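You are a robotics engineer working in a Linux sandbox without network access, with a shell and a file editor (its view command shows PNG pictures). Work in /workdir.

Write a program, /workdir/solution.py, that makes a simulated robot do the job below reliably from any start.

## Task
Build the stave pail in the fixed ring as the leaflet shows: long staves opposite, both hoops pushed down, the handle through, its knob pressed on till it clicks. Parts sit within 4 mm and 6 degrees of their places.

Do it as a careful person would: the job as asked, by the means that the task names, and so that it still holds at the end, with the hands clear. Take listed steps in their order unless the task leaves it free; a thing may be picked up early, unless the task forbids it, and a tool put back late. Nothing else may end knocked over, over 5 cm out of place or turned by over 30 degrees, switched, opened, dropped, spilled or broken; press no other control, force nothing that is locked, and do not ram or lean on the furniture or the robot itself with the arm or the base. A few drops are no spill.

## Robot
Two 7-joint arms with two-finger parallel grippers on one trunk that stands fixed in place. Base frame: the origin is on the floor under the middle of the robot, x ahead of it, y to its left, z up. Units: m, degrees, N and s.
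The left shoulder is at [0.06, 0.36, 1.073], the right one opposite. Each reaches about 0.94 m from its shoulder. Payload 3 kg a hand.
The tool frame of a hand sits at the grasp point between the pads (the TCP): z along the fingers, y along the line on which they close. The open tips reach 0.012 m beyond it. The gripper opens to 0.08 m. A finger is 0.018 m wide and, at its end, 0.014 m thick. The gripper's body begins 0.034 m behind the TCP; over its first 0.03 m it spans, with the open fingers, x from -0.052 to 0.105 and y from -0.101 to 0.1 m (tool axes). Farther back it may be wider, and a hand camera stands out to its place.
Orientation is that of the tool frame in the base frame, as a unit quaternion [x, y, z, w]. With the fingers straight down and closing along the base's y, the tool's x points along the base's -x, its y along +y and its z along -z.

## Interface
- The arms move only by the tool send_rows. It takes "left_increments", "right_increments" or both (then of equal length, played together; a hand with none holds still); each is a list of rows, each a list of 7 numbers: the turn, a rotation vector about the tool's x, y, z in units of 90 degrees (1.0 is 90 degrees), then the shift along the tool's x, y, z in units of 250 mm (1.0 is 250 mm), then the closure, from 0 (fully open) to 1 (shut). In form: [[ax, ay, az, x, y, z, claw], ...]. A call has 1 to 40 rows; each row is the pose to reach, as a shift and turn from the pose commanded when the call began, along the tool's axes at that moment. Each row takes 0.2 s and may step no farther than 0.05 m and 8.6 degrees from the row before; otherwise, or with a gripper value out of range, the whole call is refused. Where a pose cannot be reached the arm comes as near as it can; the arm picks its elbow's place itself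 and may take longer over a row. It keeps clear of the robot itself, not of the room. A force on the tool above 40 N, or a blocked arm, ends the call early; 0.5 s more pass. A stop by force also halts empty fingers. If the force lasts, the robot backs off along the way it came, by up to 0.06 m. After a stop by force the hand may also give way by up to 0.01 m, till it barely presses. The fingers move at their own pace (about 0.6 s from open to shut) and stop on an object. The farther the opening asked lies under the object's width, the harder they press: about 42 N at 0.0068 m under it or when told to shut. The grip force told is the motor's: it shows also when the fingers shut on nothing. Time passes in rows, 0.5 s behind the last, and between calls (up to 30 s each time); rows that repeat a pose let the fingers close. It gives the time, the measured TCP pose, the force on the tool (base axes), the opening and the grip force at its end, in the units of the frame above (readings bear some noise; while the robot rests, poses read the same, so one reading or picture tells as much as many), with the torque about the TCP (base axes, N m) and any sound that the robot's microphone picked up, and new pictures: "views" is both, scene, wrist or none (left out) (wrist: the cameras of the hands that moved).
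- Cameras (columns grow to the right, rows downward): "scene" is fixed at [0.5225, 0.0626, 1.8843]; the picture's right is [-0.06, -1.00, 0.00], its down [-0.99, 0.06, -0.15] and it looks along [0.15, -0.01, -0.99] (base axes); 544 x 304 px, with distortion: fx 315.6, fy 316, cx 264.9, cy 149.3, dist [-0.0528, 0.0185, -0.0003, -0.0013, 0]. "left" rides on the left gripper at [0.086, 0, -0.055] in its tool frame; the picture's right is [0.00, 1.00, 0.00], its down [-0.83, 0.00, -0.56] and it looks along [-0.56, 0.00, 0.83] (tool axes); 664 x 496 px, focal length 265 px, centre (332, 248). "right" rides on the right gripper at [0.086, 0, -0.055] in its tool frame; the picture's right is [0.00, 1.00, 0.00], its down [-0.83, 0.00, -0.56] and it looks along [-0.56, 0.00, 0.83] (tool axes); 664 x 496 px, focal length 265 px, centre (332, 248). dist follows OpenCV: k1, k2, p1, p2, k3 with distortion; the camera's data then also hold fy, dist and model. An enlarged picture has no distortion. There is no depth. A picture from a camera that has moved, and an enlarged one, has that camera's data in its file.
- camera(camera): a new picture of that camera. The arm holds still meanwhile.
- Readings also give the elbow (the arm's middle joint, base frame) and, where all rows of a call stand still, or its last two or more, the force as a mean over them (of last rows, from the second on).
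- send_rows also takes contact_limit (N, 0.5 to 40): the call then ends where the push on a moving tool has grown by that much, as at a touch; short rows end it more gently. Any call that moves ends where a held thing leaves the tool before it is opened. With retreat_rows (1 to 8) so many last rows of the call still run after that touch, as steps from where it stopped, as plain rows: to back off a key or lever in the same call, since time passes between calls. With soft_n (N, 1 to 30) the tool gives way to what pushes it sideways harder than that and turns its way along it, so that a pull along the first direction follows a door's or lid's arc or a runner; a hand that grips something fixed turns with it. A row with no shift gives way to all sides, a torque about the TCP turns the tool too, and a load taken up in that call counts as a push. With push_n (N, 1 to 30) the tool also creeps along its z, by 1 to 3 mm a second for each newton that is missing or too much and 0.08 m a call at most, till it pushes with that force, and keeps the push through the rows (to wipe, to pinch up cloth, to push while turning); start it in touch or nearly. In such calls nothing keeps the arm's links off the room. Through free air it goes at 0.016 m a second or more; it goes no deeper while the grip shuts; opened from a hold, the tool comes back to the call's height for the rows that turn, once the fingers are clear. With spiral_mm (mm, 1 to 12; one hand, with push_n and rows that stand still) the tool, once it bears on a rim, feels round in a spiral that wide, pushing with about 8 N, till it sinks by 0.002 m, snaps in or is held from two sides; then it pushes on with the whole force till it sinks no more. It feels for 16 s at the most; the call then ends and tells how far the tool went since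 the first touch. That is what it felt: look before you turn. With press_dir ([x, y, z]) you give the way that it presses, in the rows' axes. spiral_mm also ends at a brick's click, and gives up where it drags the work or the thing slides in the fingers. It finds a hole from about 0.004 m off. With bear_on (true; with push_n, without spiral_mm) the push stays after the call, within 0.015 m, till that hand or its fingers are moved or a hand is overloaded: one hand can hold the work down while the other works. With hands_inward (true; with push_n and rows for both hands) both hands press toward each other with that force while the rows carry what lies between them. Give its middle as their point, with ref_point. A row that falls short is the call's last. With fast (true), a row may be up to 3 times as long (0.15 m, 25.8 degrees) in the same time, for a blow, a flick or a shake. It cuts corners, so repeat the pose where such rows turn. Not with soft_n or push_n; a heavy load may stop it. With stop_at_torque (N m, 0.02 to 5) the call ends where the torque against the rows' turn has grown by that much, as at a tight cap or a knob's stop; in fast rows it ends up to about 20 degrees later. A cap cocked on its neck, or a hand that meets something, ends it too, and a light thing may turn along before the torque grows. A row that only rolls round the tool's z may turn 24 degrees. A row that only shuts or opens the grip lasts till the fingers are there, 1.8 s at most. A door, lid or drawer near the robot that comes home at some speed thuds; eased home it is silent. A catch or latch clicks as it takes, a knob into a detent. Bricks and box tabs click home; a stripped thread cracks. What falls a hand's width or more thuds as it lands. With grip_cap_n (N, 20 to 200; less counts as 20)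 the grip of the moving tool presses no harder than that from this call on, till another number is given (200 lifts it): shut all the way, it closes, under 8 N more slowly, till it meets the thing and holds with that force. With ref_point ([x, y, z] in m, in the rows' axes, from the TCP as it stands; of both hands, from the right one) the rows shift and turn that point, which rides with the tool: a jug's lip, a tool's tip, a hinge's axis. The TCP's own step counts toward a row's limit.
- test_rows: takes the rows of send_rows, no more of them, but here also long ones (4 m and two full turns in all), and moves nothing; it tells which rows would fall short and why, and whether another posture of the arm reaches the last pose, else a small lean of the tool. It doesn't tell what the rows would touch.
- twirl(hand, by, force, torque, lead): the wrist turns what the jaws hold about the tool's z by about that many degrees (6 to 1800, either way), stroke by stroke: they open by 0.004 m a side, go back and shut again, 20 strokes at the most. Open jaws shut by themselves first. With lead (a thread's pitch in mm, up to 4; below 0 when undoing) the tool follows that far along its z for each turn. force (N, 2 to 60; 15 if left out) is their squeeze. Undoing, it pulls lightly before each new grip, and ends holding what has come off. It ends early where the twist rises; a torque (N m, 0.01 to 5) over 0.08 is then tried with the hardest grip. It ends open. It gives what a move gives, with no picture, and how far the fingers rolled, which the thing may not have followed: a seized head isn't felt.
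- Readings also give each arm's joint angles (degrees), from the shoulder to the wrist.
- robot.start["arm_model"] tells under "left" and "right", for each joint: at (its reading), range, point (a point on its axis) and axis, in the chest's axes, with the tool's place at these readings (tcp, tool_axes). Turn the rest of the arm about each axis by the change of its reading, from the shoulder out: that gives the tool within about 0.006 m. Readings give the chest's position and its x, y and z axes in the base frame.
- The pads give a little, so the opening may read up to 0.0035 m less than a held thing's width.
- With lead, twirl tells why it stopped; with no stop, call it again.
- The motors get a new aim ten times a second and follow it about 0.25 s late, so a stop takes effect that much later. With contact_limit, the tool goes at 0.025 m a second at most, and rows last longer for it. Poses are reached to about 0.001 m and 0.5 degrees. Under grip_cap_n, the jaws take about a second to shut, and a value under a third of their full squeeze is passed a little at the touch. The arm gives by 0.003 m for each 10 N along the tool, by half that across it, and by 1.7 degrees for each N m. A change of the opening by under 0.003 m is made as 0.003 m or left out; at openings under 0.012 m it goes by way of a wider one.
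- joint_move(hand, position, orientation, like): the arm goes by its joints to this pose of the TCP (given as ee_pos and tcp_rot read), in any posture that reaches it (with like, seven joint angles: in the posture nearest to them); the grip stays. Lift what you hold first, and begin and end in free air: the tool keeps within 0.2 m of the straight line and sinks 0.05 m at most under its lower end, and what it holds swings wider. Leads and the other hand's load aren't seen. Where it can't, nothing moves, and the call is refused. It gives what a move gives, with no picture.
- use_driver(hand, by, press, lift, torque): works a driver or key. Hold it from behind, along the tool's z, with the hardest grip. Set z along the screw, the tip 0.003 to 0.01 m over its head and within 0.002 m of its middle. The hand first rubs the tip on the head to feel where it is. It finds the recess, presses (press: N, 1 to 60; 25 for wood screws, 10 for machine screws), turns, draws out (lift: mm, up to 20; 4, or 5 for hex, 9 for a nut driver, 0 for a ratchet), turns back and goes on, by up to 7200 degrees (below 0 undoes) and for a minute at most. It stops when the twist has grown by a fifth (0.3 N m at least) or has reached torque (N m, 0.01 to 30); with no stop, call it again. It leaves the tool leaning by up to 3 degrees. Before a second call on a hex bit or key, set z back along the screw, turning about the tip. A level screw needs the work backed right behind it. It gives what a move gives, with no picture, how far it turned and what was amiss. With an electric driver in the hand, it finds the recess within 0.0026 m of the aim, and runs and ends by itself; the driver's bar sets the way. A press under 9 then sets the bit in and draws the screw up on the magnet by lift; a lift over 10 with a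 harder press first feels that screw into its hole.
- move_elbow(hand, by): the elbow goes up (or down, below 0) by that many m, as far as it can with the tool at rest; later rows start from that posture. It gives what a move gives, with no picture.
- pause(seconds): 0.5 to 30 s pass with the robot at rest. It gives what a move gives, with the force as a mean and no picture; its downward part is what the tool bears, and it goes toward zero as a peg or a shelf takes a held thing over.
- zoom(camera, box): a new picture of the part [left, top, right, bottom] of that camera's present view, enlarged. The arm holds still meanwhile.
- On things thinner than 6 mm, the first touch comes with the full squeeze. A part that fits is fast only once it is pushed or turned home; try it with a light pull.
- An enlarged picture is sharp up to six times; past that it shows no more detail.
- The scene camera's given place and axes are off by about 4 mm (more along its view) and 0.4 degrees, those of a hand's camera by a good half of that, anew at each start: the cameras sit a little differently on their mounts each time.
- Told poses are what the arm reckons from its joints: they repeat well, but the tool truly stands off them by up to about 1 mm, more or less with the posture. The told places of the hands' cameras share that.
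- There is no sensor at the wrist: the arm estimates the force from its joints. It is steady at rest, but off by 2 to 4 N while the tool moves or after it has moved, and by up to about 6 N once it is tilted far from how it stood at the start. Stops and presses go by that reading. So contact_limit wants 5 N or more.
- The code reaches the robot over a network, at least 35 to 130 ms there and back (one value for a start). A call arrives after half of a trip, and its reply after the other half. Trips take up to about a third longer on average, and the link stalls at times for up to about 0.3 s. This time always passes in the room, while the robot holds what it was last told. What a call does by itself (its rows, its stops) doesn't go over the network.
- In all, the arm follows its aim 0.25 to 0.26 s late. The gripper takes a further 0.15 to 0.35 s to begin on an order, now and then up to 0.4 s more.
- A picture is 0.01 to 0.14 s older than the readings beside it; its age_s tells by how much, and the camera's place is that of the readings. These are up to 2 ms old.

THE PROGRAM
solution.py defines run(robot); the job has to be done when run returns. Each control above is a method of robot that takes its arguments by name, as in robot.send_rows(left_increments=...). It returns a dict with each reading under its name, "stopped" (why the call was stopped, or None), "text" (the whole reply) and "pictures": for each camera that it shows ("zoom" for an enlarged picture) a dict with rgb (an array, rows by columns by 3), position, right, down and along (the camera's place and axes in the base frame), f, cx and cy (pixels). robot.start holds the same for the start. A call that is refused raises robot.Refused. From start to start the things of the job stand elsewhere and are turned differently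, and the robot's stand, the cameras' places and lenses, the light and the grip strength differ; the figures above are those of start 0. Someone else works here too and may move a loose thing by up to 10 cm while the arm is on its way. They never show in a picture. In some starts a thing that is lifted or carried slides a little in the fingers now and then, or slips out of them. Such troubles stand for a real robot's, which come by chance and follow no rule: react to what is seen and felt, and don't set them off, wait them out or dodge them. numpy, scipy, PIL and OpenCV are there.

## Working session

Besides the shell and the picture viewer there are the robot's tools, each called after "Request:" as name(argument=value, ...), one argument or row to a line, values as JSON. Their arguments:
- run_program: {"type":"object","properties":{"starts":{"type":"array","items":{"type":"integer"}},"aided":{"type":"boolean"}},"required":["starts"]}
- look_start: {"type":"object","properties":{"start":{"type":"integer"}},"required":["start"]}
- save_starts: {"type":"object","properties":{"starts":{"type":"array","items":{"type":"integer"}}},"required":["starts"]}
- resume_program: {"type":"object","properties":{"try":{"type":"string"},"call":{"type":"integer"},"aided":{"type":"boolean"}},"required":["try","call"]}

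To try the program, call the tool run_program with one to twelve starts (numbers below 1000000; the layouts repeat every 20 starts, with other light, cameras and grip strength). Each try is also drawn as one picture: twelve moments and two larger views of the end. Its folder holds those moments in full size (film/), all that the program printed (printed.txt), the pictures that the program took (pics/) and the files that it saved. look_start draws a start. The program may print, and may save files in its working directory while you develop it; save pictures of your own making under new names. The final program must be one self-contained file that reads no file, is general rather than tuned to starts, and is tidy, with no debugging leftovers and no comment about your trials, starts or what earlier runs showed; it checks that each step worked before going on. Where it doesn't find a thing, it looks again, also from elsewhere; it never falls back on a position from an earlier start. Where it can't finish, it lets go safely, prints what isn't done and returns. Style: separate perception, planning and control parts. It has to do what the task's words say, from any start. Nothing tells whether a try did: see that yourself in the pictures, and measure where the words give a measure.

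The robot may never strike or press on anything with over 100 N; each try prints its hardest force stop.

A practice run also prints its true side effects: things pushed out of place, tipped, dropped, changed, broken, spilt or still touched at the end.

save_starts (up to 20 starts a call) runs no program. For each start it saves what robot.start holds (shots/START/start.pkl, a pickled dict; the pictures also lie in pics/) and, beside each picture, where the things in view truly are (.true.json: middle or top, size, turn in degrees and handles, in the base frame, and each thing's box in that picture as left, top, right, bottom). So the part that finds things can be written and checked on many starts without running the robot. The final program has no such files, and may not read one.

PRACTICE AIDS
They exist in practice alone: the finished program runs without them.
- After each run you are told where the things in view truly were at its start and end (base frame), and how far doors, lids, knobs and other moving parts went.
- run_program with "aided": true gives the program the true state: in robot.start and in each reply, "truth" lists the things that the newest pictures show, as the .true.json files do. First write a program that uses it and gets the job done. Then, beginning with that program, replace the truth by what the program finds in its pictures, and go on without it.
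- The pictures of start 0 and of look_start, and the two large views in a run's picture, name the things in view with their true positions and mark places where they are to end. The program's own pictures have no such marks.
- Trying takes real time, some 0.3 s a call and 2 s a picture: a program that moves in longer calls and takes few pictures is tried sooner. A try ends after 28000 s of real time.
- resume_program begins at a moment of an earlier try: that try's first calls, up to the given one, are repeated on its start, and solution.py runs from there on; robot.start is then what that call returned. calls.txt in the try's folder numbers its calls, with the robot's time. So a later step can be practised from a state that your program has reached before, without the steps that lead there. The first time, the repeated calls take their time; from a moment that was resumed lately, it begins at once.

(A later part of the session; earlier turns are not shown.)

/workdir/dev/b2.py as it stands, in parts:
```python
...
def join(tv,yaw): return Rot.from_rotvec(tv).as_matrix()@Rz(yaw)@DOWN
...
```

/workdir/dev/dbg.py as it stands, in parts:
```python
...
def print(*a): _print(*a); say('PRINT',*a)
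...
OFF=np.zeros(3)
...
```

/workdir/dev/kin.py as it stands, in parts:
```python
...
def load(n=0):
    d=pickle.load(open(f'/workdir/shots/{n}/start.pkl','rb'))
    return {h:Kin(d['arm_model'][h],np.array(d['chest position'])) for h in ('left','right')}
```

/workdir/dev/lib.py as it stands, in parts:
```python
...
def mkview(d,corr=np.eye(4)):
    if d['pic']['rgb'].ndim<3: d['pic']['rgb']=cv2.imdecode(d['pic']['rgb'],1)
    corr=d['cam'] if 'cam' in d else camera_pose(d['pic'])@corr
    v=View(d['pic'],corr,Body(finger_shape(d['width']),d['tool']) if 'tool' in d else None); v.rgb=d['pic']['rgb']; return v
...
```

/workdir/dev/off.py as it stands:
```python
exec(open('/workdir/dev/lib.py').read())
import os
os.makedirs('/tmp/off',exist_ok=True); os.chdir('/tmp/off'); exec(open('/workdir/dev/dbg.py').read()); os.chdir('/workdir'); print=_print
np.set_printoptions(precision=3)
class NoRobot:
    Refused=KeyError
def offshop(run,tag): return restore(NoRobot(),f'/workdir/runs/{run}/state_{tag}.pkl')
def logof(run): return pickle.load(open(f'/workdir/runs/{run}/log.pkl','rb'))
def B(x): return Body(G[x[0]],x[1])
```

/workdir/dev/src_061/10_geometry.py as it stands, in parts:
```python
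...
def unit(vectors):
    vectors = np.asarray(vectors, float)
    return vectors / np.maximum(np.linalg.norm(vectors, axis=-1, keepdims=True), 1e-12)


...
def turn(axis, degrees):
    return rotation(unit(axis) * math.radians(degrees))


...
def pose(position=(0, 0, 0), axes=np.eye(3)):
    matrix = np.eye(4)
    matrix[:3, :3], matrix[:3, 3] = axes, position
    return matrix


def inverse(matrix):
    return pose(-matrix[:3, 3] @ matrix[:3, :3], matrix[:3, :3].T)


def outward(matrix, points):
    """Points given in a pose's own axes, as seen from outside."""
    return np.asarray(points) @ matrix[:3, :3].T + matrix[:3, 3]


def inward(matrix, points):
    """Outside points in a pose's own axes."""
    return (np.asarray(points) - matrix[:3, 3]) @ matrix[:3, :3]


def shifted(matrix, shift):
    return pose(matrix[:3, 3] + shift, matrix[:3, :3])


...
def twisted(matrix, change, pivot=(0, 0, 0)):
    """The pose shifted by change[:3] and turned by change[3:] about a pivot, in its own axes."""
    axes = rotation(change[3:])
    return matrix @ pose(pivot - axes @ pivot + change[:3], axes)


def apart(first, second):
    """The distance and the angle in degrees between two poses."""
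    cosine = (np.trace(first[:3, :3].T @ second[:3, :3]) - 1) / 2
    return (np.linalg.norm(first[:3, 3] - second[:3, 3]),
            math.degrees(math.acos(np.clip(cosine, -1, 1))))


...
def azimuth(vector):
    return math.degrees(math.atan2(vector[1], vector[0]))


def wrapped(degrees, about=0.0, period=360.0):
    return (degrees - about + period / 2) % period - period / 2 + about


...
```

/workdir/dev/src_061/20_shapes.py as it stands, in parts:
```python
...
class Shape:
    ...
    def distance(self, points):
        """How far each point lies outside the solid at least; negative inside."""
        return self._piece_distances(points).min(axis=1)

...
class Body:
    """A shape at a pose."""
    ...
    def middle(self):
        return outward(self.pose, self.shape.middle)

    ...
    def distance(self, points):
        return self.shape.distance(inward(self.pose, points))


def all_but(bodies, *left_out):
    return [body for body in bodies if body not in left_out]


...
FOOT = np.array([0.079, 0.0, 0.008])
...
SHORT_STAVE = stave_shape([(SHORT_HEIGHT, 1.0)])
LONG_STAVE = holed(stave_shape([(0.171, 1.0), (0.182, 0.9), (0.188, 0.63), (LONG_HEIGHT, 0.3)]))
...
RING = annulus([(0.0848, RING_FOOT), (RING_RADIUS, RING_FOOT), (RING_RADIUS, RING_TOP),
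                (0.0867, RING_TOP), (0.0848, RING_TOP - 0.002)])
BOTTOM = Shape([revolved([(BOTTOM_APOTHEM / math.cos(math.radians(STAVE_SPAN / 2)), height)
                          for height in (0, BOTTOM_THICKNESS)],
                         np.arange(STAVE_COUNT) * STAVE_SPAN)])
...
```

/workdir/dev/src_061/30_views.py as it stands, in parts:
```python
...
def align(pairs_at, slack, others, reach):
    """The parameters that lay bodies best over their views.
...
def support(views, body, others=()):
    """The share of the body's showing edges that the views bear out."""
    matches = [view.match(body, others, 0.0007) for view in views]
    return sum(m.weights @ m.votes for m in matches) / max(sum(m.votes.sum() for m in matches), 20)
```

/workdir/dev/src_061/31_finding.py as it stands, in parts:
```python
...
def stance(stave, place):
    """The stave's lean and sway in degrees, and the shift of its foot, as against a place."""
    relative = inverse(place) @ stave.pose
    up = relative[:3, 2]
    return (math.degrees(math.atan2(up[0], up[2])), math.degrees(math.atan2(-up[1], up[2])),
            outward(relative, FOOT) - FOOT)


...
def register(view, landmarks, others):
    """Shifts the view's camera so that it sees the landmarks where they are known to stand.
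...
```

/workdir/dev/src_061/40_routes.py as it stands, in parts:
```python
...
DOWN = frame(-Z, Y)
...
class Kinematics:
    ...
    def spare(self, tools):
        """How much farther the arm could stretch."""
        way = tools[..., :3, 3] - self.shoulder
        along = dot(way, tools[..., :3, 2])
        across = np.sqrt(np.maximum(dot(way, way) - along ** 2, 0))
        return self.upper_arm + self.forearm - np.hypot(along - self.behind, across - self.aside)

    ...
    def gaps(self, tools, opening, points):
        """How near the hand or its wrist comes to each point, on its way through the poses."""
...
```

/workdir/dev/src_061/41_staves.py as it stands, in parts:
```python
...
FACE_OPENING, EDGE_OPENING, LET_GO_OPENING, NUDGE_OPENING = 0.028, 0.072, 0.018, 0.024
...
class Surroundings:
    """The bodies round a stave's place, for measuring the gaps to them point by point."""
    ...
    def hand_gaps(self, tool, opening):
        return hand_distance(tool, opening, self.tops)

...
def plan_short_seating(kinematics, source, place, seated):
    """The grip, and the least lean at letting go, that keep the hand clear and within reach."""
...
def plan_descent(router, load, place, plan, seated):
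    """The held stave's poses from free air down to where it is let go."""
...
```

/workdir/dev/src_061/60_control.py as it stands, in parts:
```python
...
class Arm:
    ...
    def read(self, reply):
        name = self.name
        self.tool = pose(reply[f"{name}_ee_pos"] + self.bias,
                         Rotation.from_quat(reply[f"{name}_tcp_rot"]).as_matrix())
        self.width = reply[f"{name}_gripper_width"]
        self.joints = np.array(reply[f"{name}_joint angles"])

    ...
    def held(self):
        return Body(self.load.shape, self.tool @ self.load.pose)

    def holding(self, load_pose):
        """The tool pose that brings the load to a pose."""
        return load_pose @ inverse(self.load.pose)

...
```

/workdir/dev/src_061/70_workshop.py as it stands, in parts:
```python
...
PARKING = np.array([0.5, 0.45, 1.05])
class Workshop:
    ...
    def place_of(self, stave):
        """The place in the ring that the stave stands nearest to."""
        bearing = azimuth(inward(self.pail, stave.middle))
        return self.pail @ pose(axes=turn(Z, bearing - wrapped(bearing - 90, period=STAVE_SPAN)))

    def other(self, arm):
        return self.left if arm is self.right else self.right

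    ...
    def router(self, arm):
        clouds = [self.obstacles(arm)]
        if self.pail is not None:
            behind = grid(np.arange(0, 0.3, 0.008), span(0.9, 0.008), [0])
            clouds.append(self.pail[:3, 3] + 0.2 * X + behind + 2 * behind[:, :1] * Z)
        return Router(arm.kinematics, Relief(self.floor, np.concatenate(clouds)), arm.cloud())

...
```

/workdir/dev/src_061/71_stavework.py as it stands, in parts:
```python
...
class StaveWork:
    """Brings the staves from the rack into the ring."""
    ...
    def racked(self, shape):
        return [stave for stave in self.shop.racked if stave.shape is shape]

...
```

```bash
cd /workdir; sed -n '1,8p;30,96p' runs/061_start57/dbg.txt | cut -c1-150 | sed 's/stopped in row/row/; s/the force on the tool changed by as mu.* \[\(.*\)\] \[/\1 | /'; python3 - <<'EOF'
import pickle
L=pickle.load(open('/workdir/runs/061_start57/log.pkl','rb'))
last=None
for e in L:
    for d in e['views']:
        for t in d.get('truth') or []:
            if 'bottom' in t['name'] and (t['centre'],t.get('yaw'))!=last: last=(t['centre'],t.get('yaw')); print(d['call'],t)
EOF
```

```text
[0] ######## step 0 finding the parts
[9] footprints RING_DISC [(808, 104, 775), (780, 128, 850), (744, 118, 865)]
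[9] footprints RACK [(752, -169, 754)]
[92] footprints RACK [(748, -179, 755)]
[92] rack [ 748.  -180.   755.6] 718,-97:0.83 649,-179:0.79 649,-263:0.79 717,-180:0.80 650,-96:0.84 717,-263:0.79 786,-97:0.70 786,-180:0.69 855,-263
[92] survey [810.5 100.4 755.1] [ 0.6 -0.5  1.8]
[92]    => 
[92] STATE 0
[238] held SHO shift [0.2 0.5 0.2] turn [ 0.1 -0.   0.4] sup 0.92 vs truth [0.2 0.4 1. ] tilt 10/9.9
[240] held SHO shift [ 1.3  0.2 -3. ] turn [ 0.1 -0.6 -0.1] sup 0.89 vs truth [-1.  -0.6  2.9] tilt 8/7.9
[253] seated -54 lean -0.6 sway 0.4 foot [-0.4  2.   0.2] sup 0.91 vs truth [0.  1.1 0.7] tilt 0/0.8
[253]    -> l-91 r72 z0 t0 | l89 r72 z0 t0 | s-53 r74 z0 t0
[253] === seat -18
[263] racked lean -0.1 sway 0.1 foot [ 0.8 -0.3  0.3] sup 0.79 vs truth [-0.5 -0.4  0.8] tilt 0/0.2
[267] held SHO shift [-0.4 -0.8  0.4] turn [-0.7  0.  -0.1] sup 0.78 vs truth [ 0.8  0.3 -0.5] tilt 1/0.7
[272] held SHO shift [-0.1 -0.2 -0.5] turn [ 0.1 -0.1 -0. ] sup 0.79 vs truth [0.1 0.7 0.5] tilt 0/0.2
[274] held SHO shift [-0.1  0.2  0.4] turn [-0.   0.1  0.1] sup 0.79 vs truth [0.7 0.6 0.8] tilt 0/0.4
[290] racked lean 0.4 sway -0.1 foot [0.1 0.6 0.1] sup 0.87 vs truth [-0.4  0.6  0.6] tilt 0/0.4
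[294] held SHO shift [0.2 1.4 0.2] turn [ 0.4 -0.3  0. ] sup 0.86 vs truth [-0.1  0.6  0.5] tilt 0/0.5
[300] held SHO shift [ 4.7 -1.1  1.1] turn [-0.5 -3.  -1.1] sup 0.91 vs truth [-0.3 -0.6  0.3] tilt 15/14.6
[302] held SHO shift [ 0.2  0.2 -0.6] turn [ 0.  -0.1 -0.1] sup 0.91 vs truth [-0.5 -0.1  0. ] tilt 15/14.8
[306] PRINT The stave stands 3 mm high; trying again
[308] held SHO shift [ 0.1 -0.3 -0.1] turn [0.3 0.  0. ] sup 0.92 vs truth [-0.  -0.5  0.3] tilt 15/14.3
[312]     STOP row 7 (left hand): -0.8, 0.9, 2.6 | 0.1, -0.3, 0.1]
[312] PRINT The stave stands 17 mm high; trying again
[314] held SHO shift [-0.   0.2 -0.1] turn [-0.1  0.  -0.1] sup 0.90 vs truth [0.2 0.1 0.4] tilt 15/14.3
[318] PRINT The stave stands 3 mm high; trying again
[320] held SHO shift [ 0.1 -0.2  0.1] turn [ 0.2 -0.1 -0. ] sup 0.90 vs truth [ 0.3 -0.7  0.3] tilt 15/14.3
[324]     STOP row 7 (left hand): -0.9, -1.4, 1.2 | -0.4, -0.6, 0.5]
[324] PRINT The stave stands 16 mm high; trying again
[326] held SHO shift [-0.5 -0.   0.4] turn [-0.   0.  -0.1] sup 0.90 vs truth [-0.4 -0.4 -0.1] tilt 15/14.3
[338] seated -18 lean -1.4 sway 0.1 foot [-0.1  3.6  0.6] sup 0.84 vs truth [0.8 0.9 0.9] tilt 0/1.4
[343] seated -18 lean -1.0 sway 0.1 foot [-0.4  3.3 -0.2] sup 0.73 vs truth [0.8 0.7 0.2] tilt 0/1.0
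[343]    -> l-91 r72 z0 t0 | s-16 r72 z0 t0 | l90 r72 z0 t0 | s-55 r72 z0 t0
[343] === seat 18
[353] racked lean -0.2 sway 0.1 foot [0.3 0.1 0.4] sup 0.82 vs truth [-0.  -0.2  0.8] tilt 0/0.2
[357] held SHO shift [-1.2 -1.5 -0.5] turn [-0.5 -0.  -0.5] sup 0.80 vs truth [0.7 0.  0.7] tilt 1/0.6
[362] held SHO shift [ 0.3 -0.3  0.8] turn [-0.1  0.1  0.3] sup 0.80 vs truth [0.8 0.  0.1] tilt 0/0.3
[364] held SHO shift [ 0.3  0.2 -0.5] turn [ 0.2 -0.  -0. ] sup 0.80 vs truth [0.5 0.1 0.8] tilt 0/0.2
[380] racked lean 0.4 sway -0.1 foot [-0.4 -0.6  0. ] sup 0.87 vs truth [0.  0.7 0.5] tilt 0/0.4
[384] held SHO shift [ 0.7  0.9 -0.1] turn [ 0.1 -0.2 -1.7] sup 0.85 vs truth [-0.7  1.  -0.3] tilt 0/0.3
[390] held SHO shift [ 0.  -1.2 -0.4] turn [-0.1 -0.  -0.5] sup 0.88 vs truth [-0.7  0.3  0.8] tilt 12/12.1
[392] held SHO shift [ 0.4  0.1 -0.1] turn [-0.1  0.1  0.2] sup 0.89 vs truth [-0.6  0.2  0.7] tilt 12/12.2
[396]     STOP row 10 (left hand): 1.5, -2.0, 1.9 | 0.1, 0.7, 0.0]
[396] PRINT The stave stands 19 mm high; trying again
[398] held SHO shift [-0.2 -0.   0.1] turn [-0.1 -0.2 -0.2] sup 0.88 vs truth [ 0.  -0.3  0.4] tilt 12/11.9
[410] seated -90 lean 0.3 sway -0.0 foot [-1.  -2.8 -1.4] sup 0.81 vs truth [ 0.4  0.7 -1.4] tilt 0/0.3
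[410] seated 90 lean -0.2 sway -0.5 foot [0.8 2.3 1.5] sup 0.86 vs truth [-2.   0.4  1.4] tilt 0/0.5
[410] seated -54 lean -0.1 sway 0.3 foot [-2.  -1.9 -0.2] sup 0.64 vs truth [-0.7  0.8  0.3] tilt 0/0.3
[410] seated -18 lean -1.7 sway 0.1 foot [-0.  -0.5 -0.1] sup 0.85 vs truth [1.3 1.1 0.2] tilt 0/1.7
[410]    -> l-92 r72 z0 t0 | s17 r73 z0 t0 | s-20 r71 z0 t0 | l91 r72 z0 t0 | s-56 r73 z0 t0
[410] === seat 54
[419] racked lean -0.1 sway 0.1 foot [ 0.6 -0.4  0.4] sup 0.79 vs truth [-0.2  0.1  0.9] tilt 0/0.2
[423] held SHO shift [-0.6 -0.9 -0.3] turn [-0.8 -0.1  0.1] sup 0.79 vs truth [-0.   0.9  0.2] tilt 1/0.8
[428] held SHO shift [-0.2 -0.  -0.1] turn [0.1 0.1 0.1] sup 0.77 vs truth [0.5 0.7 0.5] tilt 0/0.1
[430] held SHO shift [ 0.1 -0.2 -0.2] turn [0.1 0.  0.1] sup 0.76 vs truth [0.7 0.2 0.7] tilt 0/0.1
[446] racked lean 0.4 sway -0.1 foot [-0.3 -0.6  0.1] sup 0.84 vs truth [-0.   0.8  0.6] tilt 0/0.4
[450] held SHO shift [ 3.6  1.  -4. ] turn [ 0.6 -1.2  1.3] sup 0.86 vs truth [ 0.7 -0.9  3.5] tilt 0/1.3
[455] held SHO shift [-0.2 -0.3  1. ] turn [-0.2  0.  -1.3] sup 0.84 vs truth [-2.2  1.1  2.7] tilt 7/8.1
[457] held SHO shift [-1.1  0.5  2.1] turn [-0.1  0.2 -1.3] sup 0.85 vs truth [-1.   1.3  1.1] tilt 3/4.2
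[470] seated -90 lean 0.4 sway -0.1 foot [-1.1 -2.7 -1.8] sup 0.79 vs truth [ 0.6  0.6 -1.8] tilt 0/0.4
[470] seated 90 lean -0.3 sway -0.5 foot [0.8 4.  1.5] sup 0.84 vs truth [-1.7  0.4  1.5] tilt 0/0.5
[470] seated -54 lean 0.1 sway 0.2 foot [-2.4 -1.8 -0.1] sup 0.64 vs truth [-0.7  1.1  0.5] tilt 0/0.3
[470] seated -18 lean -1.6 sway 0.1 foot [-0.2 -0.4 -0.1] sup 0.69 vs truth [1.3 1.2 0.2] tilt 0/1.6
[470] seated 54 lean -0.1 sway 0.1 foot [0.5 2.3 0.1] sup 0.88 vs truth [-0.4  1.3  0.6] tilt 0/0.1
[475] seated -90 lean 0.1 sway 0.2 foot [-1.  -2.6 -0.6] sup 0.79 vs truth [ 0.3  0.9 -0.6] tilt 0/0.2
[475] seated 90 lean -0.3 sway -0.5 foot [0.9 1.9 2.1] sup 0.76 vs truth [0.4 0.5 2. ] tilt 0/0.6
[475] seated -54 lean 0.1 sway 0.2 foot [-2.9 -1.8  0.4] sup 0.53 vs truth [-1.   1.4  0.9] tilt 0/0.3
[475] seated -18 lean -1.3 sway 0.2 foot [-1.1 -0.4  0.2] sup 0.58 vs truth [0.7 1.5 0.6] tilt 0/1.4
[475] seated 54 lean -0.5 sway -0.3 foot [-0.5  1.5  3.8] sup 0.85 vs truth [-0.8  0.   4.3] tilt 0/0.6
[480] seated -90 lean 0.1 sway -0.3 foot [-1.2 -4.1 -0.9] sup 0.72 vs truth [-0.6  1.  -0.9] tilt 0/0.3
[480] seated 90 lean -0.2 sway 0.1 foot [0.8 4.8 0.2] sup 0.62 vs truth [-1.6  0.5  0.2] tilt 0/0.2
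[480] seated -54 lean 0.2 sway 0.2 foot [-4.1 -2.9  0.1] sup 0.53 vs truth [-2.4  1.9  0.6] tilt 0/0.3
[480] seated -18 lean -1.2 sway 0.1 foot [-1.2 -0.4  0. ] sup 0.47 vs truth [0.6 1.5 0.4] tilt 0/1.2
[480]    -> l-92 r72 z0 t0 | s17 r73 z0 t0 | s-20 r71 z0 t0 | l92 r72 z0 t0 | s55 r73 z0 t0 | s-56 r73 z0 t0
9 {'name': 'pail bottom', 'centre': [0.81, 0.1, 0.761], 'size': [0.15, 0.158, 0.012], 'yaw': -90.0, 'tilt': 0, 'foot_top_z': [0.755, 0.767]}
320 {'name': 'pail bottom', 'centre': [0.809, 0.1, 0.761], 'size': [0.15, 0.158, 0.012], 'yaw': -90.0, 'tilt': 0, 'foot_top_z': [0.755, 0.767]}
410 {'name': 'pail bottom', 'centre': [0.807, 0.1, 0.761], 'size': [0.15, 0.158, 0.012], 'yaw': -90.0, 'tilt': 0, 'foot_top_z': [0.755, 0.767]}
552 {'name': 'pail bottom', 'centre': [0.808, 0.101, 0.761], 'size': [0.15, 0.158, 0.012], 'yaw': -90.0, 'tilt': 0, 'foot_top_z': [0.755, 0.767]}
666 {'name': 'pail bottom', 'centre': [0.809, 0.101, 0.761], 'size': [0.15, 0.158, 0.012], 'yaw': -90.0, 'tilt': 0, 'foot_top_z': [0.755, 0.767]}
```

```bash
cd /workdir; cat > dev/t7.py <<'EOF'
exec(open('/workdir/dev/off.py').read())
np.set_printoptions(precision=1)
def bottom_shift(views,pail,others):
    def pairs_at(c):
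        return [(v,b) for v,own in zip(views,c[3:].reshape(-1,3)) for b in (Body(RING,shifted(pail,own)),Body(BOTTOM,shifted(twisted(pail,np.r_[c[:2],0,0,0,c[2]]),own)))]
    c=align(pairs_at,[.002,.002,.02]+[.001]*3*len(views),others+[Body(RING,pail),Body(BOTTOM,pail)][:0],.003)
    return c,[support([v],b,others) for v,b in pairs_at(c)]
for run in sys.argv[1:]:
    L=logof(run); S=offshop(run,'0'); seen=set(); out=[]
    for e in L:
        if e['fn']=='refind_seated' and len(e['views'])==1 and e['views'][0]['call'] not in seen:
            d=e['views'][0]; seen.add(d['call']); v=mkview(d); oth=[B(x) for x in e['args'][2] if 'STAVE' in x[0] or 'HOOP' in x[0]]+[B(e['args'][0])]
            n=sum(np.linalg.norm(b.middle[:2]-S.pail[:2,3])<.1 for b in oth)
            if n>10: continue
            c,s=bottom_shift([v],S.pail,oth); t=[t for t in d['truth'] if 'bottom' in t['name']]
            out.append('%d%s:%.1f,%.1f,%.1f°(%s)'%(n,d['arm'][0],c[0]*1e3,c[1]*1e3,np.degrees(c[2]),'%.0f,%.0f'%tuple((np.array(t[0]['centre'][:2])-[.81,.1])*1e3) if t else '-'))
    print(run[4:],' '.join(out))
EOF
python3 dev/t7.py 061_start{57,48,59,54,41,53,44,46} 051_start3{1,2,6}
```

```text
start57 1r:-0.1,-0.0,-0.1°(0,0) 2l:0.1,-0.2,0.1°(0,0) 2l:0.1,-0.2,0.2°(0,0) 3l:-0.0,-0.1,0.1°(0,0) 4l:-0.8,0.1,0.4°(-1,0) 5l:-2.5,-0.0,0.4°(-3,0) 6l:-2.6,0.0,0.4°(-3,0)
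start48 1r:-0.2,1.2,0.1°(0,1) 2l:-0.1,0.8,0.1°(0,1) 3l:0.0,0.8,0.1°(0,1) 4l:-0.1,1.0,0.2°(0,1) 5l:-0.7,0.8,0.1°(-1,1) 6l:-0.7,0.8,0.1°(-1,1) 7r:-0.5,0.6,0.4°(0,1) 8r:-0.3,0.2,0.4°(0,1) 9r:-0.3,0.1,0.3°(0,1) 10r:0.0,0.0,0.0°(0,1)
start59 1r:-0.0,0.6,0.3°(0,1) 1l:-0.1,0.7,0.2°(0,1) 2l:0.0,0.5,0.1°(0,0) 3l:0.0,0.5,0.2°(0,0) 4l:-0.0,0.5,0.1°(0,0) 5l:-0.2,0.4,0.1°(0,0) 6l:-0.2,0.6,0.1°(0,0) 7l:0.3,1.1,0.3°(0,1) 8r:0.4,0.8,0.3°(0,1) 9r:0.2,-0.1,0.2°(0,1) 10r:0.0,0.0,0.0°(0,1)
start54 1r:-0.1,0.2,0.0°(0,0) 2l:-0.1,0.1,0.0°(0,0) 3l:-0.1,-0.0,0.1°(0,0) 4l:-0.1,-0.1,0.1°(0,0) 5l:-0.2,-0.1,0.0°(0,0) 6l:-0.2,0.1,-0.1°(0,0) 7r:-0.5,0.0,0.1°(0,0) 8r:-0.6,-0.2,-0.0°(0,0) 9r:-0.5,-0.4,0.0°(0,0) 10r:0.0,0.0,0.0°(0,0)
start41 1r:-0.1,-0.1,-0.0°(0,0) 1l:0.0,0.0,0.1°(0,0) 2l:0.0,0.1,-0.0°(0,0) 3l:-0.0,0.0,0.0°(0,0) 4l:-0.1,0.0,0.0°(0,0) 5l:-0.1,0.0,-0.0°(0,0) 6l:-0.1,0.2,0.1°(0,0) 7r:-0.3,-0.2,0.0°(0,0) 8r:-0.3,-0.2,-0.1°(0,0) 9r:-0.2,0.1,0.1°(0,0) 10r:0.0,0.0,0.0°(0,0)
start53 1r:-0.1,0.5,-0.3°(0,1) 1l:0.1,0.5,-0.1°(0,1) 2l:0.0,0.2,-0.2°(0,0) 3l:0.1,0.1,-0.1°(0,0) 4l:0.1,0.0,-0.1°(0,0) 5l:0.1,0.2,-0.1°(0,0) 6l:0.1,0.2,-0.2°(0,0) 7r:0.1,0.3,-0.4°(0,0) 8r:0.1,0.1,-0.6°(0,0) 9r:0.2,-0.2,-0.5°(0,0) 10r:0.0,0.0,0.0°(0,0)
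start44 1r:-0.1,0.4,0.0°(0,0) 2l:-0.2,0.2,-0.1°(0,0) 3l:-0.2,0.2,-0.1°(0,0) 4l:-0.3,0.2,-0.2°(0,0) 5l:-0.4,0.0,-0.3°(0,0) 6l:-0.5,0.3,-0.2°(0,0) 7r:-0.4,-0.1,-0.1°(0,0) 8r:-0.3,-0.1,-0.0°(0,0) 9r:-0.2,0.1,-0.0°(0,0) 10r:0.0,0.0,0.0°(0,0)
start46 1r:-0.1,-0.2,0.0°(0,0) 2l:0.0,0.2,0.0°(0,0) 2l:0.0,0.1,0.0°(0,0) 3l:0.0,0.0,0.0°(0,0) 4l:0.2,0.0,0.1°(0,0) 5l:0.2,0.0,-0.0°(0,0) 6l:0.1,0.2,0.0°(0,0) 7r:-0.2,0.1,0.1°(0,0) 8r:-0.1,-0.1,-0.3°(0,0)
start31 1r:-0.2,0.3,0.0°(0,0) 2l:-0.0,0.3,0.1°(0,0) 3l:-0.1,0.3,0.1°(0,0) 4l:-0.2,0.5,0.1°(0,0) 5l:-0.3,0.4,-0.0°(0,0) 6l:-0.3,0.5,0.0°(0,0) 7r:-0.3,0.1,0.1°(0,0) 8r:-0.2,-0.2,0.0°(0,0) 9r:-0.0,-0.2,0.1°(0,0) 9l:-0.2,0.1,-0.1°(0,0) 10r:0.0,0.0,0.0°(0,0)
start32 1r:-0.1,0.0,0.1°(0,0) 2l:-0.0,0.1,0.1°(0,0) 2l:-0.1,0.2,0.1°(0,0) 3l:0.0,0.1,0.1°(0,0) 4l:0.1,-0.0,0.0°(0,0) 5l:0.1,0.1,0.1°(0,0) 6l:0.1,0.3,0.1°(0,0) 7r:-0.0,-0.1,0.1°(0,0) 8r:0.1,-0.2,0.1°(0,0) 9r:0.3,-0.1,0.2°(0,0) 10r:0.0,0.0,0.0°(0,0)
start36 1r:-0.1,0.4,0.1°(0,0) 2l:-0.2,0.3,0.2°(0,0) 3l:-0.2,0.3,0.2°(0,0) 4l:-0.0,0.3,0.1°(0,0) 5l:-0.1,0.3,0.2°(0,0) 6l:-0.2,0.4,0.2°(0,0) 7r:-0.2,0.0,0.1°(0,0) 8r:-0.2,-0.0,0.2°(0,0) 9r:-0.2,0.0,0.0°(0,0) 10r:0.0,0.0,0.0°(0,0)
```

```bash
cd /workdir; cat > dev/t8.py <<'EOF'
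exec(open('/workdir/dev/off.py').read())
np.set_printoptions(precision=1)
def case(run,call,deg):
    L=logof(run); S=offshop(run,'0'); W=StaveWork(S)
    e=[e for e in L if e['fn']=='refind_held' and e['views'][0]['call']==call][0]; arm=getattr(S,e['views'][0]['arm'])
    hand=min(W.racked(SHORT_STAVE), key=lambda s: W.distance(S.left, s)).pose
    src=hand if arm is S.left else min(W.racked(SHORT_STAVE), key=lambda s: W.distance(S.right, s)).pose
    oth=[B(x) for x in e['args'][2] if 'STAVE' in x[0]]; S.seated=[b for b in oth if np.linalg.norm(b.middle[:2]-S.pail[:2,3])<.1]; S.racked=all_but(oth,*S.seated)
    place=S.pail@pose(axes=turn(Z,deg)); seated=Surroundings(S.seated,place)
    for b in S.seated:
        if np.linalg.norm(b.middle-outward(place,SHORT_STAVE.middle))<.08: l,s,f=stance(b,S.place_of(b)); print('  nb %.0f lean %.1f sway %.1f'%(azimuth(S.place_of(b)[:3,0]),l,s),f*1e3)
    plan=plan_short_seating(arm.kinematics,src,place,seated); arm.load=Body(SHORT_STAVE,e['out']); arm.tool=e['args'][0]; arm.opening=0; arm.width=.01
    o=S.other(arm); o.tool=pose(PARKING*[1,np.sign(o.kinematics.shoulder[1]),1],DOWN)
    g=plan.grip; print(run,arm.name,'c%.1f lean %.1f sway %.1f rise %.0f side %d slant %.0f'%(plan.cost,plan.lean,plan.sway,plan.rise*1e3,np.sign(g[0,1]),np.degrees(np.arcsin(g[1,2]))),'held off',apart(inverse(arm.load.pose),g), 'now',stance(arm.held(),place))
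    for p in plan_descent(S.router(arm),arm.load,place,plan,seated)[-8:]:
        b=Body(SHORT_STAVE,p); l,s,f=stance(b,place); t=arm.holding(p); hg=seated.hand_gaps(t,LET_GO_OPENING)
        print('   lean%5.1f sway%5.1f'%(l,s),f*1e3,'hand %.1f'%(hg.min()*1e3),inward(t,seated.tops[hg.argmin()])*1e3,'stave %.1f spare %.1f'%(seated.gaps(b).min()*1e3,arm.kinematics.spare(t)*1e3))
if __name__=='__main__':
  case('061_start48',450,234); case('061_start53',457,234); case('061_start59',509,234); case('061_start41',504,198); case('061_start57',302,-18)
EOF
python3 dev/t8.py
```

```text
  nb -90 lean 0.0 sway -0.1 [-0.2 -1.4 -0.4]
061_start48 right c2.8 lean 2.3 sway 2.9 rise 3 side 1 slant 6 held off (np.float64(0.0009966228388042144), 0.6519407840560536) now (3.056023840256201, 7.163548537669135, array([ 0., -0.,  0.]))
   lean  2.3 sway  6.9 [ 5.5 -4.  75. ] hand 29.4 [ 35.2 -21.1  25.3] stave 4.9 spare 17.9
   lean  2.4 sway  7.2 [ 5.6 -3.8 60. ] hand 27.5 [ 34.9 -19.6  21.3] stave 4.7 spare 20.4
   lean  2.5 sway  7.5 [ 4.3 -2.4 45. ] hand 19.7 [ -23.1 -119.1  -25. ] stave 3.3 spare 21.1
   lean  2.7 sway  7.7 [ 3.3 -1.4 35. ] hand 16.1 [ -26.9 -115.4  -30. ] stave 2.3 spare 21.5
   lean  2.8 sway  7.9 [ 0.9 -0.1 27. ] hand 13.4 [ -26.  -113.4  -37.8] stave 0.0 spare 20.2
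   lean  3.1 sway  5.1 [ 0.8 -0.  19. ] hand 17.0 [ -26.4 -117.3  -49.1] stave -0.7 spare 16.7
   lean  2.9 sway  4.6 [ 0.8 -0.  11. ] hand 13.4 [ 65.  -23.3 -43.3] stave -0.7 spare 14.6
   lean  3.0 sway  5.0 [ 0. -0.  3.] hand 9.7 [ 65.  -20.8 -51.1] stave -0.3 spare 15.2
  nb -90 lean 0.0 sway -0.1 [ 0.7 -1.6 -0.9]
061_start53 right c1.7 lean 1.7 sway 2.2 rise 3 side 1 slant 7 held off (np.float64(0.0034408744401174586), 0.48303403179328713) now (2.7115623800254767, 6.175528587008451, array([ 0., -0.,  0.]))
   lean  2.4 sway  4.9 [ 2.4 -5.4 75. ] hand 24.7 [ 29.8 -15.1  25.4] stave 5.0 spare 10.2
   lean  2.5 sway  5.1 [ 2.4 -5.3 60. ] hand 22.4 [ 29.4 -13.4  21.4] stave 4.7 spare 12.7
   lean  2.6 sway  5.5 [ 1.9 -3.8 45. ] hand 16.3 [ -23.7 -116.3  -27.7] stave 3.4 spare 14.3
   lean  2.7 sway  5.8 [ 1.6 -2.6 35. ] hand 13.5 [ -27.4 -112.6  -36.6] stave 2.1 spare 15.4
   lean  2.9 sway  6.1 [ 0.9 -0.2 27. ] hand 13.0 [ -27.1 -112.1  -44.7] stave -0.4 spare 15.6
   lean  2.4 sway  4.7 [ 0.8 -0.  19. ] hand 13.2 [ -23.8 -114.3  -54.1] stave -0.5 spare 10.7
   lean  2.1 sway  3.9 [ 0.8 -0.  11. ] hand 12.4 [ -24.3 -113.2  -62.6] stave -0.4 spare 7.7
   lean  2.0 sway  3.7 [ 0. -0.  3.] hand 8.4 [ 67.2 -20.5 -47.7] stave -0.3 spare 6.1
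  nb -90 lean -0.0 sway 0.1 [-0.8 -1.8 -0. ]
061_start59 left c7.8 lean 2.9 sway 4.2 rise 3 side 1 slant 1 held off (np.float64(0.0017623569888920454), 0.8209552354855512) now (5.654349999086188, 9.835546599180862, array([ 0., -0.,  0.]))
   lean  5.3 sway  8.9 [ 5.8 -4.2 75. ] hand 30.7 [ 36.5 -26.2  25.2] stave 4.7 spare 86.7
   lean  5.4 sway  9.0 [ 5.8 -4.1 60. ] hand 28.3 [ 35.7 -24.7  21. ] stave 4.8 spare 88.5
   lean  5.6 sway  9.3 [ 4.6 -2.9 45. ] hand 27.4 [ 36.  -23.5  16.8] stave 3.3 spare 89.9
   lean  5.8 sway  9.6 [ 3.5 -1.8 35. ] hand 24.2 [ -22.2 -125.3  -28.3] stave 2.2 spare 91.2
   lean  6.1 sway  9.8 [ 0.9 -0.1 27. ] hand 20.5 [ -27.4 -120.5  -31.1] stave -0.1 spare 90.7
   lean  6.7 sway  5.8 [ 0.8 -0.  19. ] hand 15.1 [ 33.1 -25.6 -28.4] stave -1.5 spare 70.4
   lean  6.1 sway  4.2 [ 0.8 -0.  11. ] hand 9.6 [ 28.1 -23.1 -30.9] stave -1.2 spare 61.3
   lean  5.1 sway  4.7 [ 0. -0.  3.] hand 8.7 [ 32.9 -21.8 -49.8] stave -0.9 spare 63.0
  nb -126 lean 0.1 sway 0.0 [-0.4  0.4  0.8]
061_start41 right c0.5 lean 2.4 sway -0.3 rise 3 side -1 slant -8 held off (np.float64(0.0012063330160821787), 0.4098799473602798) now (2.8308198863804743, 0.7198869033537061, array([ 0., -0.,  0.]))
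   lean  3.3 sway  0.8 [ 2.4 -3.6 75. ] hand 52.2 [-58.   41.1  10.6] stave 5.0 spare 5.0
   lean  3.0 sway  0.9 [ 2.2 -3.6 60. ] hand 42.9 [-64.5  41.3 -11.5] stave 4.9 spare 5.0
   lean  2.9 sway  1.0 [ 1.7 -2.2 45. ] hand 30.5 [-61.3  40.4 -26.3] stave 3.4 spare 5.0
   lean  2.8 sway  1.0 [ 1.3 -1.3 35. ] hand 23.1 [-57.2  34.6 -29.7] stave 2.4 spare 5.0
   lean  2.8 sway  1.1 [ 0.8 -0.  27. ] hand 17.6 [-55.   34.1 -37.5] stave 1.2 spare 5.0
   lean  2.4 sway -0.3 [ 0.8  0.  19. ] hand 12.4 [-21.1  10.5  14.7] stave 1.0 spare 5.0
   lean  2.4 sway -0.3 [ 0.8  0.  11. ] hand 10.9 [-19.9  10.4   6.8] stave 1.0 spare 5.1
   lean  2.4 sway -0.3 [0. 0. 3.] hand 9.6 [-18.6   9.7  -1.1] stave 0.8 spare 5.0
  nb -54 lean -0.6 sway 0.4 [-0.4  2.   0.2]
061_start57 left c16.3 lean -9.2 sway -7.0 rise 4 side 1 slant 3 held off (np.float64(0.005978506348347974), 3.599195850556932) now (-10.419275009519794, -10.779726042102753, array([0., 0., 0.]))
   lean-10.3 sway-10.0 [ 4.3  4.7 75. ] hand 24.6 [ 34.3 -81.7 -14.7] stave 4.9 spare 5.0
   lean-10.2 sway-10.4 [ 4.6  4.5 60. ] hand 14.4 [ 32.7 -78.8 -29.5] stave 4.8 spare 5.0
   lean-10.0 sway-10.8 [ 4.1  3.  45. ] hand 12.2 [ 31.2 -81.8 -39.2] stave 3.2 spare 5.0
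   lean -9.7 sway-10.8 [ 3.3  2.1 35.7] hand 7.2 [ 32.1 -73.1 -52.6] stave 2.3 spare 5.0
   lean -9.3 sway-11.2 [ 1.   0.2 27.7] hand 6.4 [ 32.4 -70.5 -59.6] stave -0.1 spare 5.0
   lean -9.2 sway-11.2 [ 0.8  0.  19.7] hand 5.9 [ 31.9 -68.8 -67.3] stave -1.3 spare 5.0
   lean -9.2 sway-10.7 [ 0.8  0.  11.7] hand 6.7 [ 32.7 -67.2 -74.8] stave -1.3 spare 5.0
   lean -9.0 sway-10.2 [0.1 0.  3.7] hand 6.9 [ 32.7 -71.6 -77.1] stave -0.8 spare 5.0
```

```bash
cd /workdir; cat > dev/t9.py <<'EOF'
exec(open('/workdir/dev/off.py').read())
np.set_printoptions(precision=1)
rows=[]
for run in sys.argv[1:]:
    L=logof(run); S=offshop(run,'0')
    for e in L:
        if e['fn']=='refind_held' and 'STAVE' in e['args'][1][0] and e['out'] is not None:
            b=Body(G[e['args'][1][0]],e['args'][0]@e['out']); f=inward(S.pail,outward(b.pose,FOOT))
            if np.linalg.norm(f[:2])>.1 or f[2]>.05: continue
            d=e['views'][0]; v=mkview(d); oth=[B(x) for x in e['args'][2]]+[b]
            t=[t for t in d['truth'] if 'stave' in t['name']]; t=min(t,key=lambda t:np.linalg.norm(np.array(t['centre'])-b.middle)); err=(b.middle-t['centre']+OFF)*1e3
            if np.linalg.norm(err)>5: continue
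            off=register(v,S.base,oth)*1e3; rad=unit(f*[1,1,0])
            rows.append([err@rad,off@rad,err[2],off[2],b.shape is LONG_STAVE,azimuth(f),support([v],S.base[0],oth),support([v],S.base[1],oth)])
r=np.array(rows); np.set_printoptions(precision=2)
for nm_,m in (('long',r[:,4]>0),('short',r[:,4]==0)):
    x=r[m]; print(nm_,len(x),'rms radial before %.2f after %.2f'%(np.sqrt(np.mean(x[:,0]**2)),np.sqrt(np.mean((x[:,0]-x[:,1])**2))),'z %.2f %.2f'%(np.sqrt(np.mean(x[:,2]**2)),np.sqrt(np.mean((x[:,2]-x[:,3])**2))))
for a in (-90,90,-54,-18,18,54,-126,126,-162,162):
    x=r[np.abs(wrapped(r[:,5]-a))<10]; print(a,len(x),'err %.1f±%.1f'%(x[:,0].mean(),x[:,0].std()),'after %.1f±%.1f'%((x[:,0]-x[:,1]).mean(),(x[:,0]-x[:,1]).std()),'sup',x[:,6:].mean(0))
EOF
python3 dev/t9.py 061_start{57,48,59,54,41,53,44,46,58} 051_start3{1,2,6}
```

```text
long 26 rms radial before 0.72 after 0.76 z 0.95 1.00
short 84 rms radial before 0.84 after 0.45 z 0.57 1.05
-90 15 err -0.5±0.8 after -0.7±0.6 sup [0.56 0.79]
90 11 err -0.1±0.2 after -0.2±0.3 sup [0.52 0.05]
-54 0 err nan±nan after nan±nan sup [nan nan]
-18 11 err 0.1±0.3 after -0.3±0.5 sup [0.53 0.29]
18 5 err 0.4±0.2 after -0.5±0.3 sup [0.35 0.02]
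54 0 err nan±nan after nan±nan sup [nan nan]
-126 40 err 0.9±0.6 after -0.2±0.4 sup [0.61 0.13]
126 9 err 0.0±0.4 after -0.5±0.4 sup [0.56 0.17]
-162 10 err 0.2±0.3 after -0.2±0.4 sup [0.58 0.05]
162 9 err 0.4±0.2 after -0.1±0.2 sup [0.55 0.03]/workdir/dev/t9.py:19: RuntimeWarning: Mean of empty slice.
  x=r[np.abs(wrapped(r[:,5]-a))<10]; print(a,len(x),'err %.1f±%.1f'%(x[:,0].mean(),x[:,0].std()),'after %.1f±%.1f'%((x[:,0]-x[:,1]).mean(),(x[:,0]-x[:,1]).std()),'sup',x[:,6:].mean(0))
numpy/_core/_methods.py:144: RuntimeWarning: invalid value encountered in scalar divide
  ret = ret.dtype.type(ret / rcount)
numpy/_core/_methods.py:222: RuntimeWarning: Degrees of freedom <= 0 for slice
  ret = _var(a, axis=axis, dtype=dtype, out=out, ddof=ddof,
numpy/_core/_methods.py:180: RuntimeWarning: invalid value encountered in divide
  arrmean = um.true_divide(arrmean, div, out=arrmean,
numpy/_core/_methods.py:214: RuntimeWarning: invalid value encountered in scalar divide
  ret = ret.dtype.type(ret / rcount)
numpy/_core/_methods.py:136: RuntimeWarning: invalid value encountered in divide
  ret = um.true_divide(
```

```bash
cd /workdir; rm -f pics/m.png; ls runs/061_start58 runs/061_start58/film; grep -h -B2 "left the tool" runs/0[3-6]*/dbg.txt | grep -v "^--" | cut -c1-130 | grep -v "racked\|heard"; python3 - <<'EOF'
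import cv2,glob
ims=[cv2.imread(f'/workdir/runs/{r}/film.png') for r in ('061_start58','061_start46','051_start20')]
print(ims[0].shape)
H=ims[0].shape[0]
out=cv2.vconcat([cv2.resize(i[int(H*.62):],None,fx=.75,fy=.75,interpolation=cv2.INTER_AREA) for i in ims]); cv2.imwrite('/workdir/pics/m.png',out)
EOF
```

```text
runs/061_start58:
calls.txt
dbg.txt
film
film.png
log.pkl
pics
printed.txt
solution.py
state_0.pkl
state_fail.pkl

runs/061_start58/film:
00_0s.png
01_18s.png
02_36s.png
03_56s.png
04_73s.png
05_90s.png
06_101s.png
07_123s.png
08_150s.png
09_185s.png
10_219s.png
11_246s.png
[103] held LON shift [ 0.  -0.2 -0.6] turn [-0.   0.3 -0.4] sup 0.87 vs truth [-0.6 -1.6  0. ] tilt 0/0.3
[104]     STOP stopped in row 10 (right hand): the held thing left the tool; the comm [-0.1, 0.5, 0.3] [-0.3, 1.1, -1.5]
[315] held SHO shift [-0.3 -0.2 -0.4] turn [ 0.1 -0.1  0.1] sup 0.81 vs truth [ 0.5 -0.2 -0.4] tilt 0/0.1
[334]     STOP stopped in row 5 (left hand): the held thing left the tool; the comman [0.9, -3.3, 0.3] [0.4, 2.3, -0.7]
[499] === seat -162
[508]     STOP stopped in row 5 (right hand): the held thing left the tool; the comma [0.6, 1.1, 0.0] [0.1, -0.3, -1.2]
[153] held LON shift [ 0.3  0.4 -0.9] turn [-0.3  0.   0.1] sup 0.87 vs truth [-0.3 -0.7  0.2] tilt 0/0.1
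[154]     STOP stopped in row 14 (left hand): the held thing left the tool; the comma [1.1, 0.8, -0.3] [-0.6, -0.7, -0.8]
(1000, 1280, 3)
```

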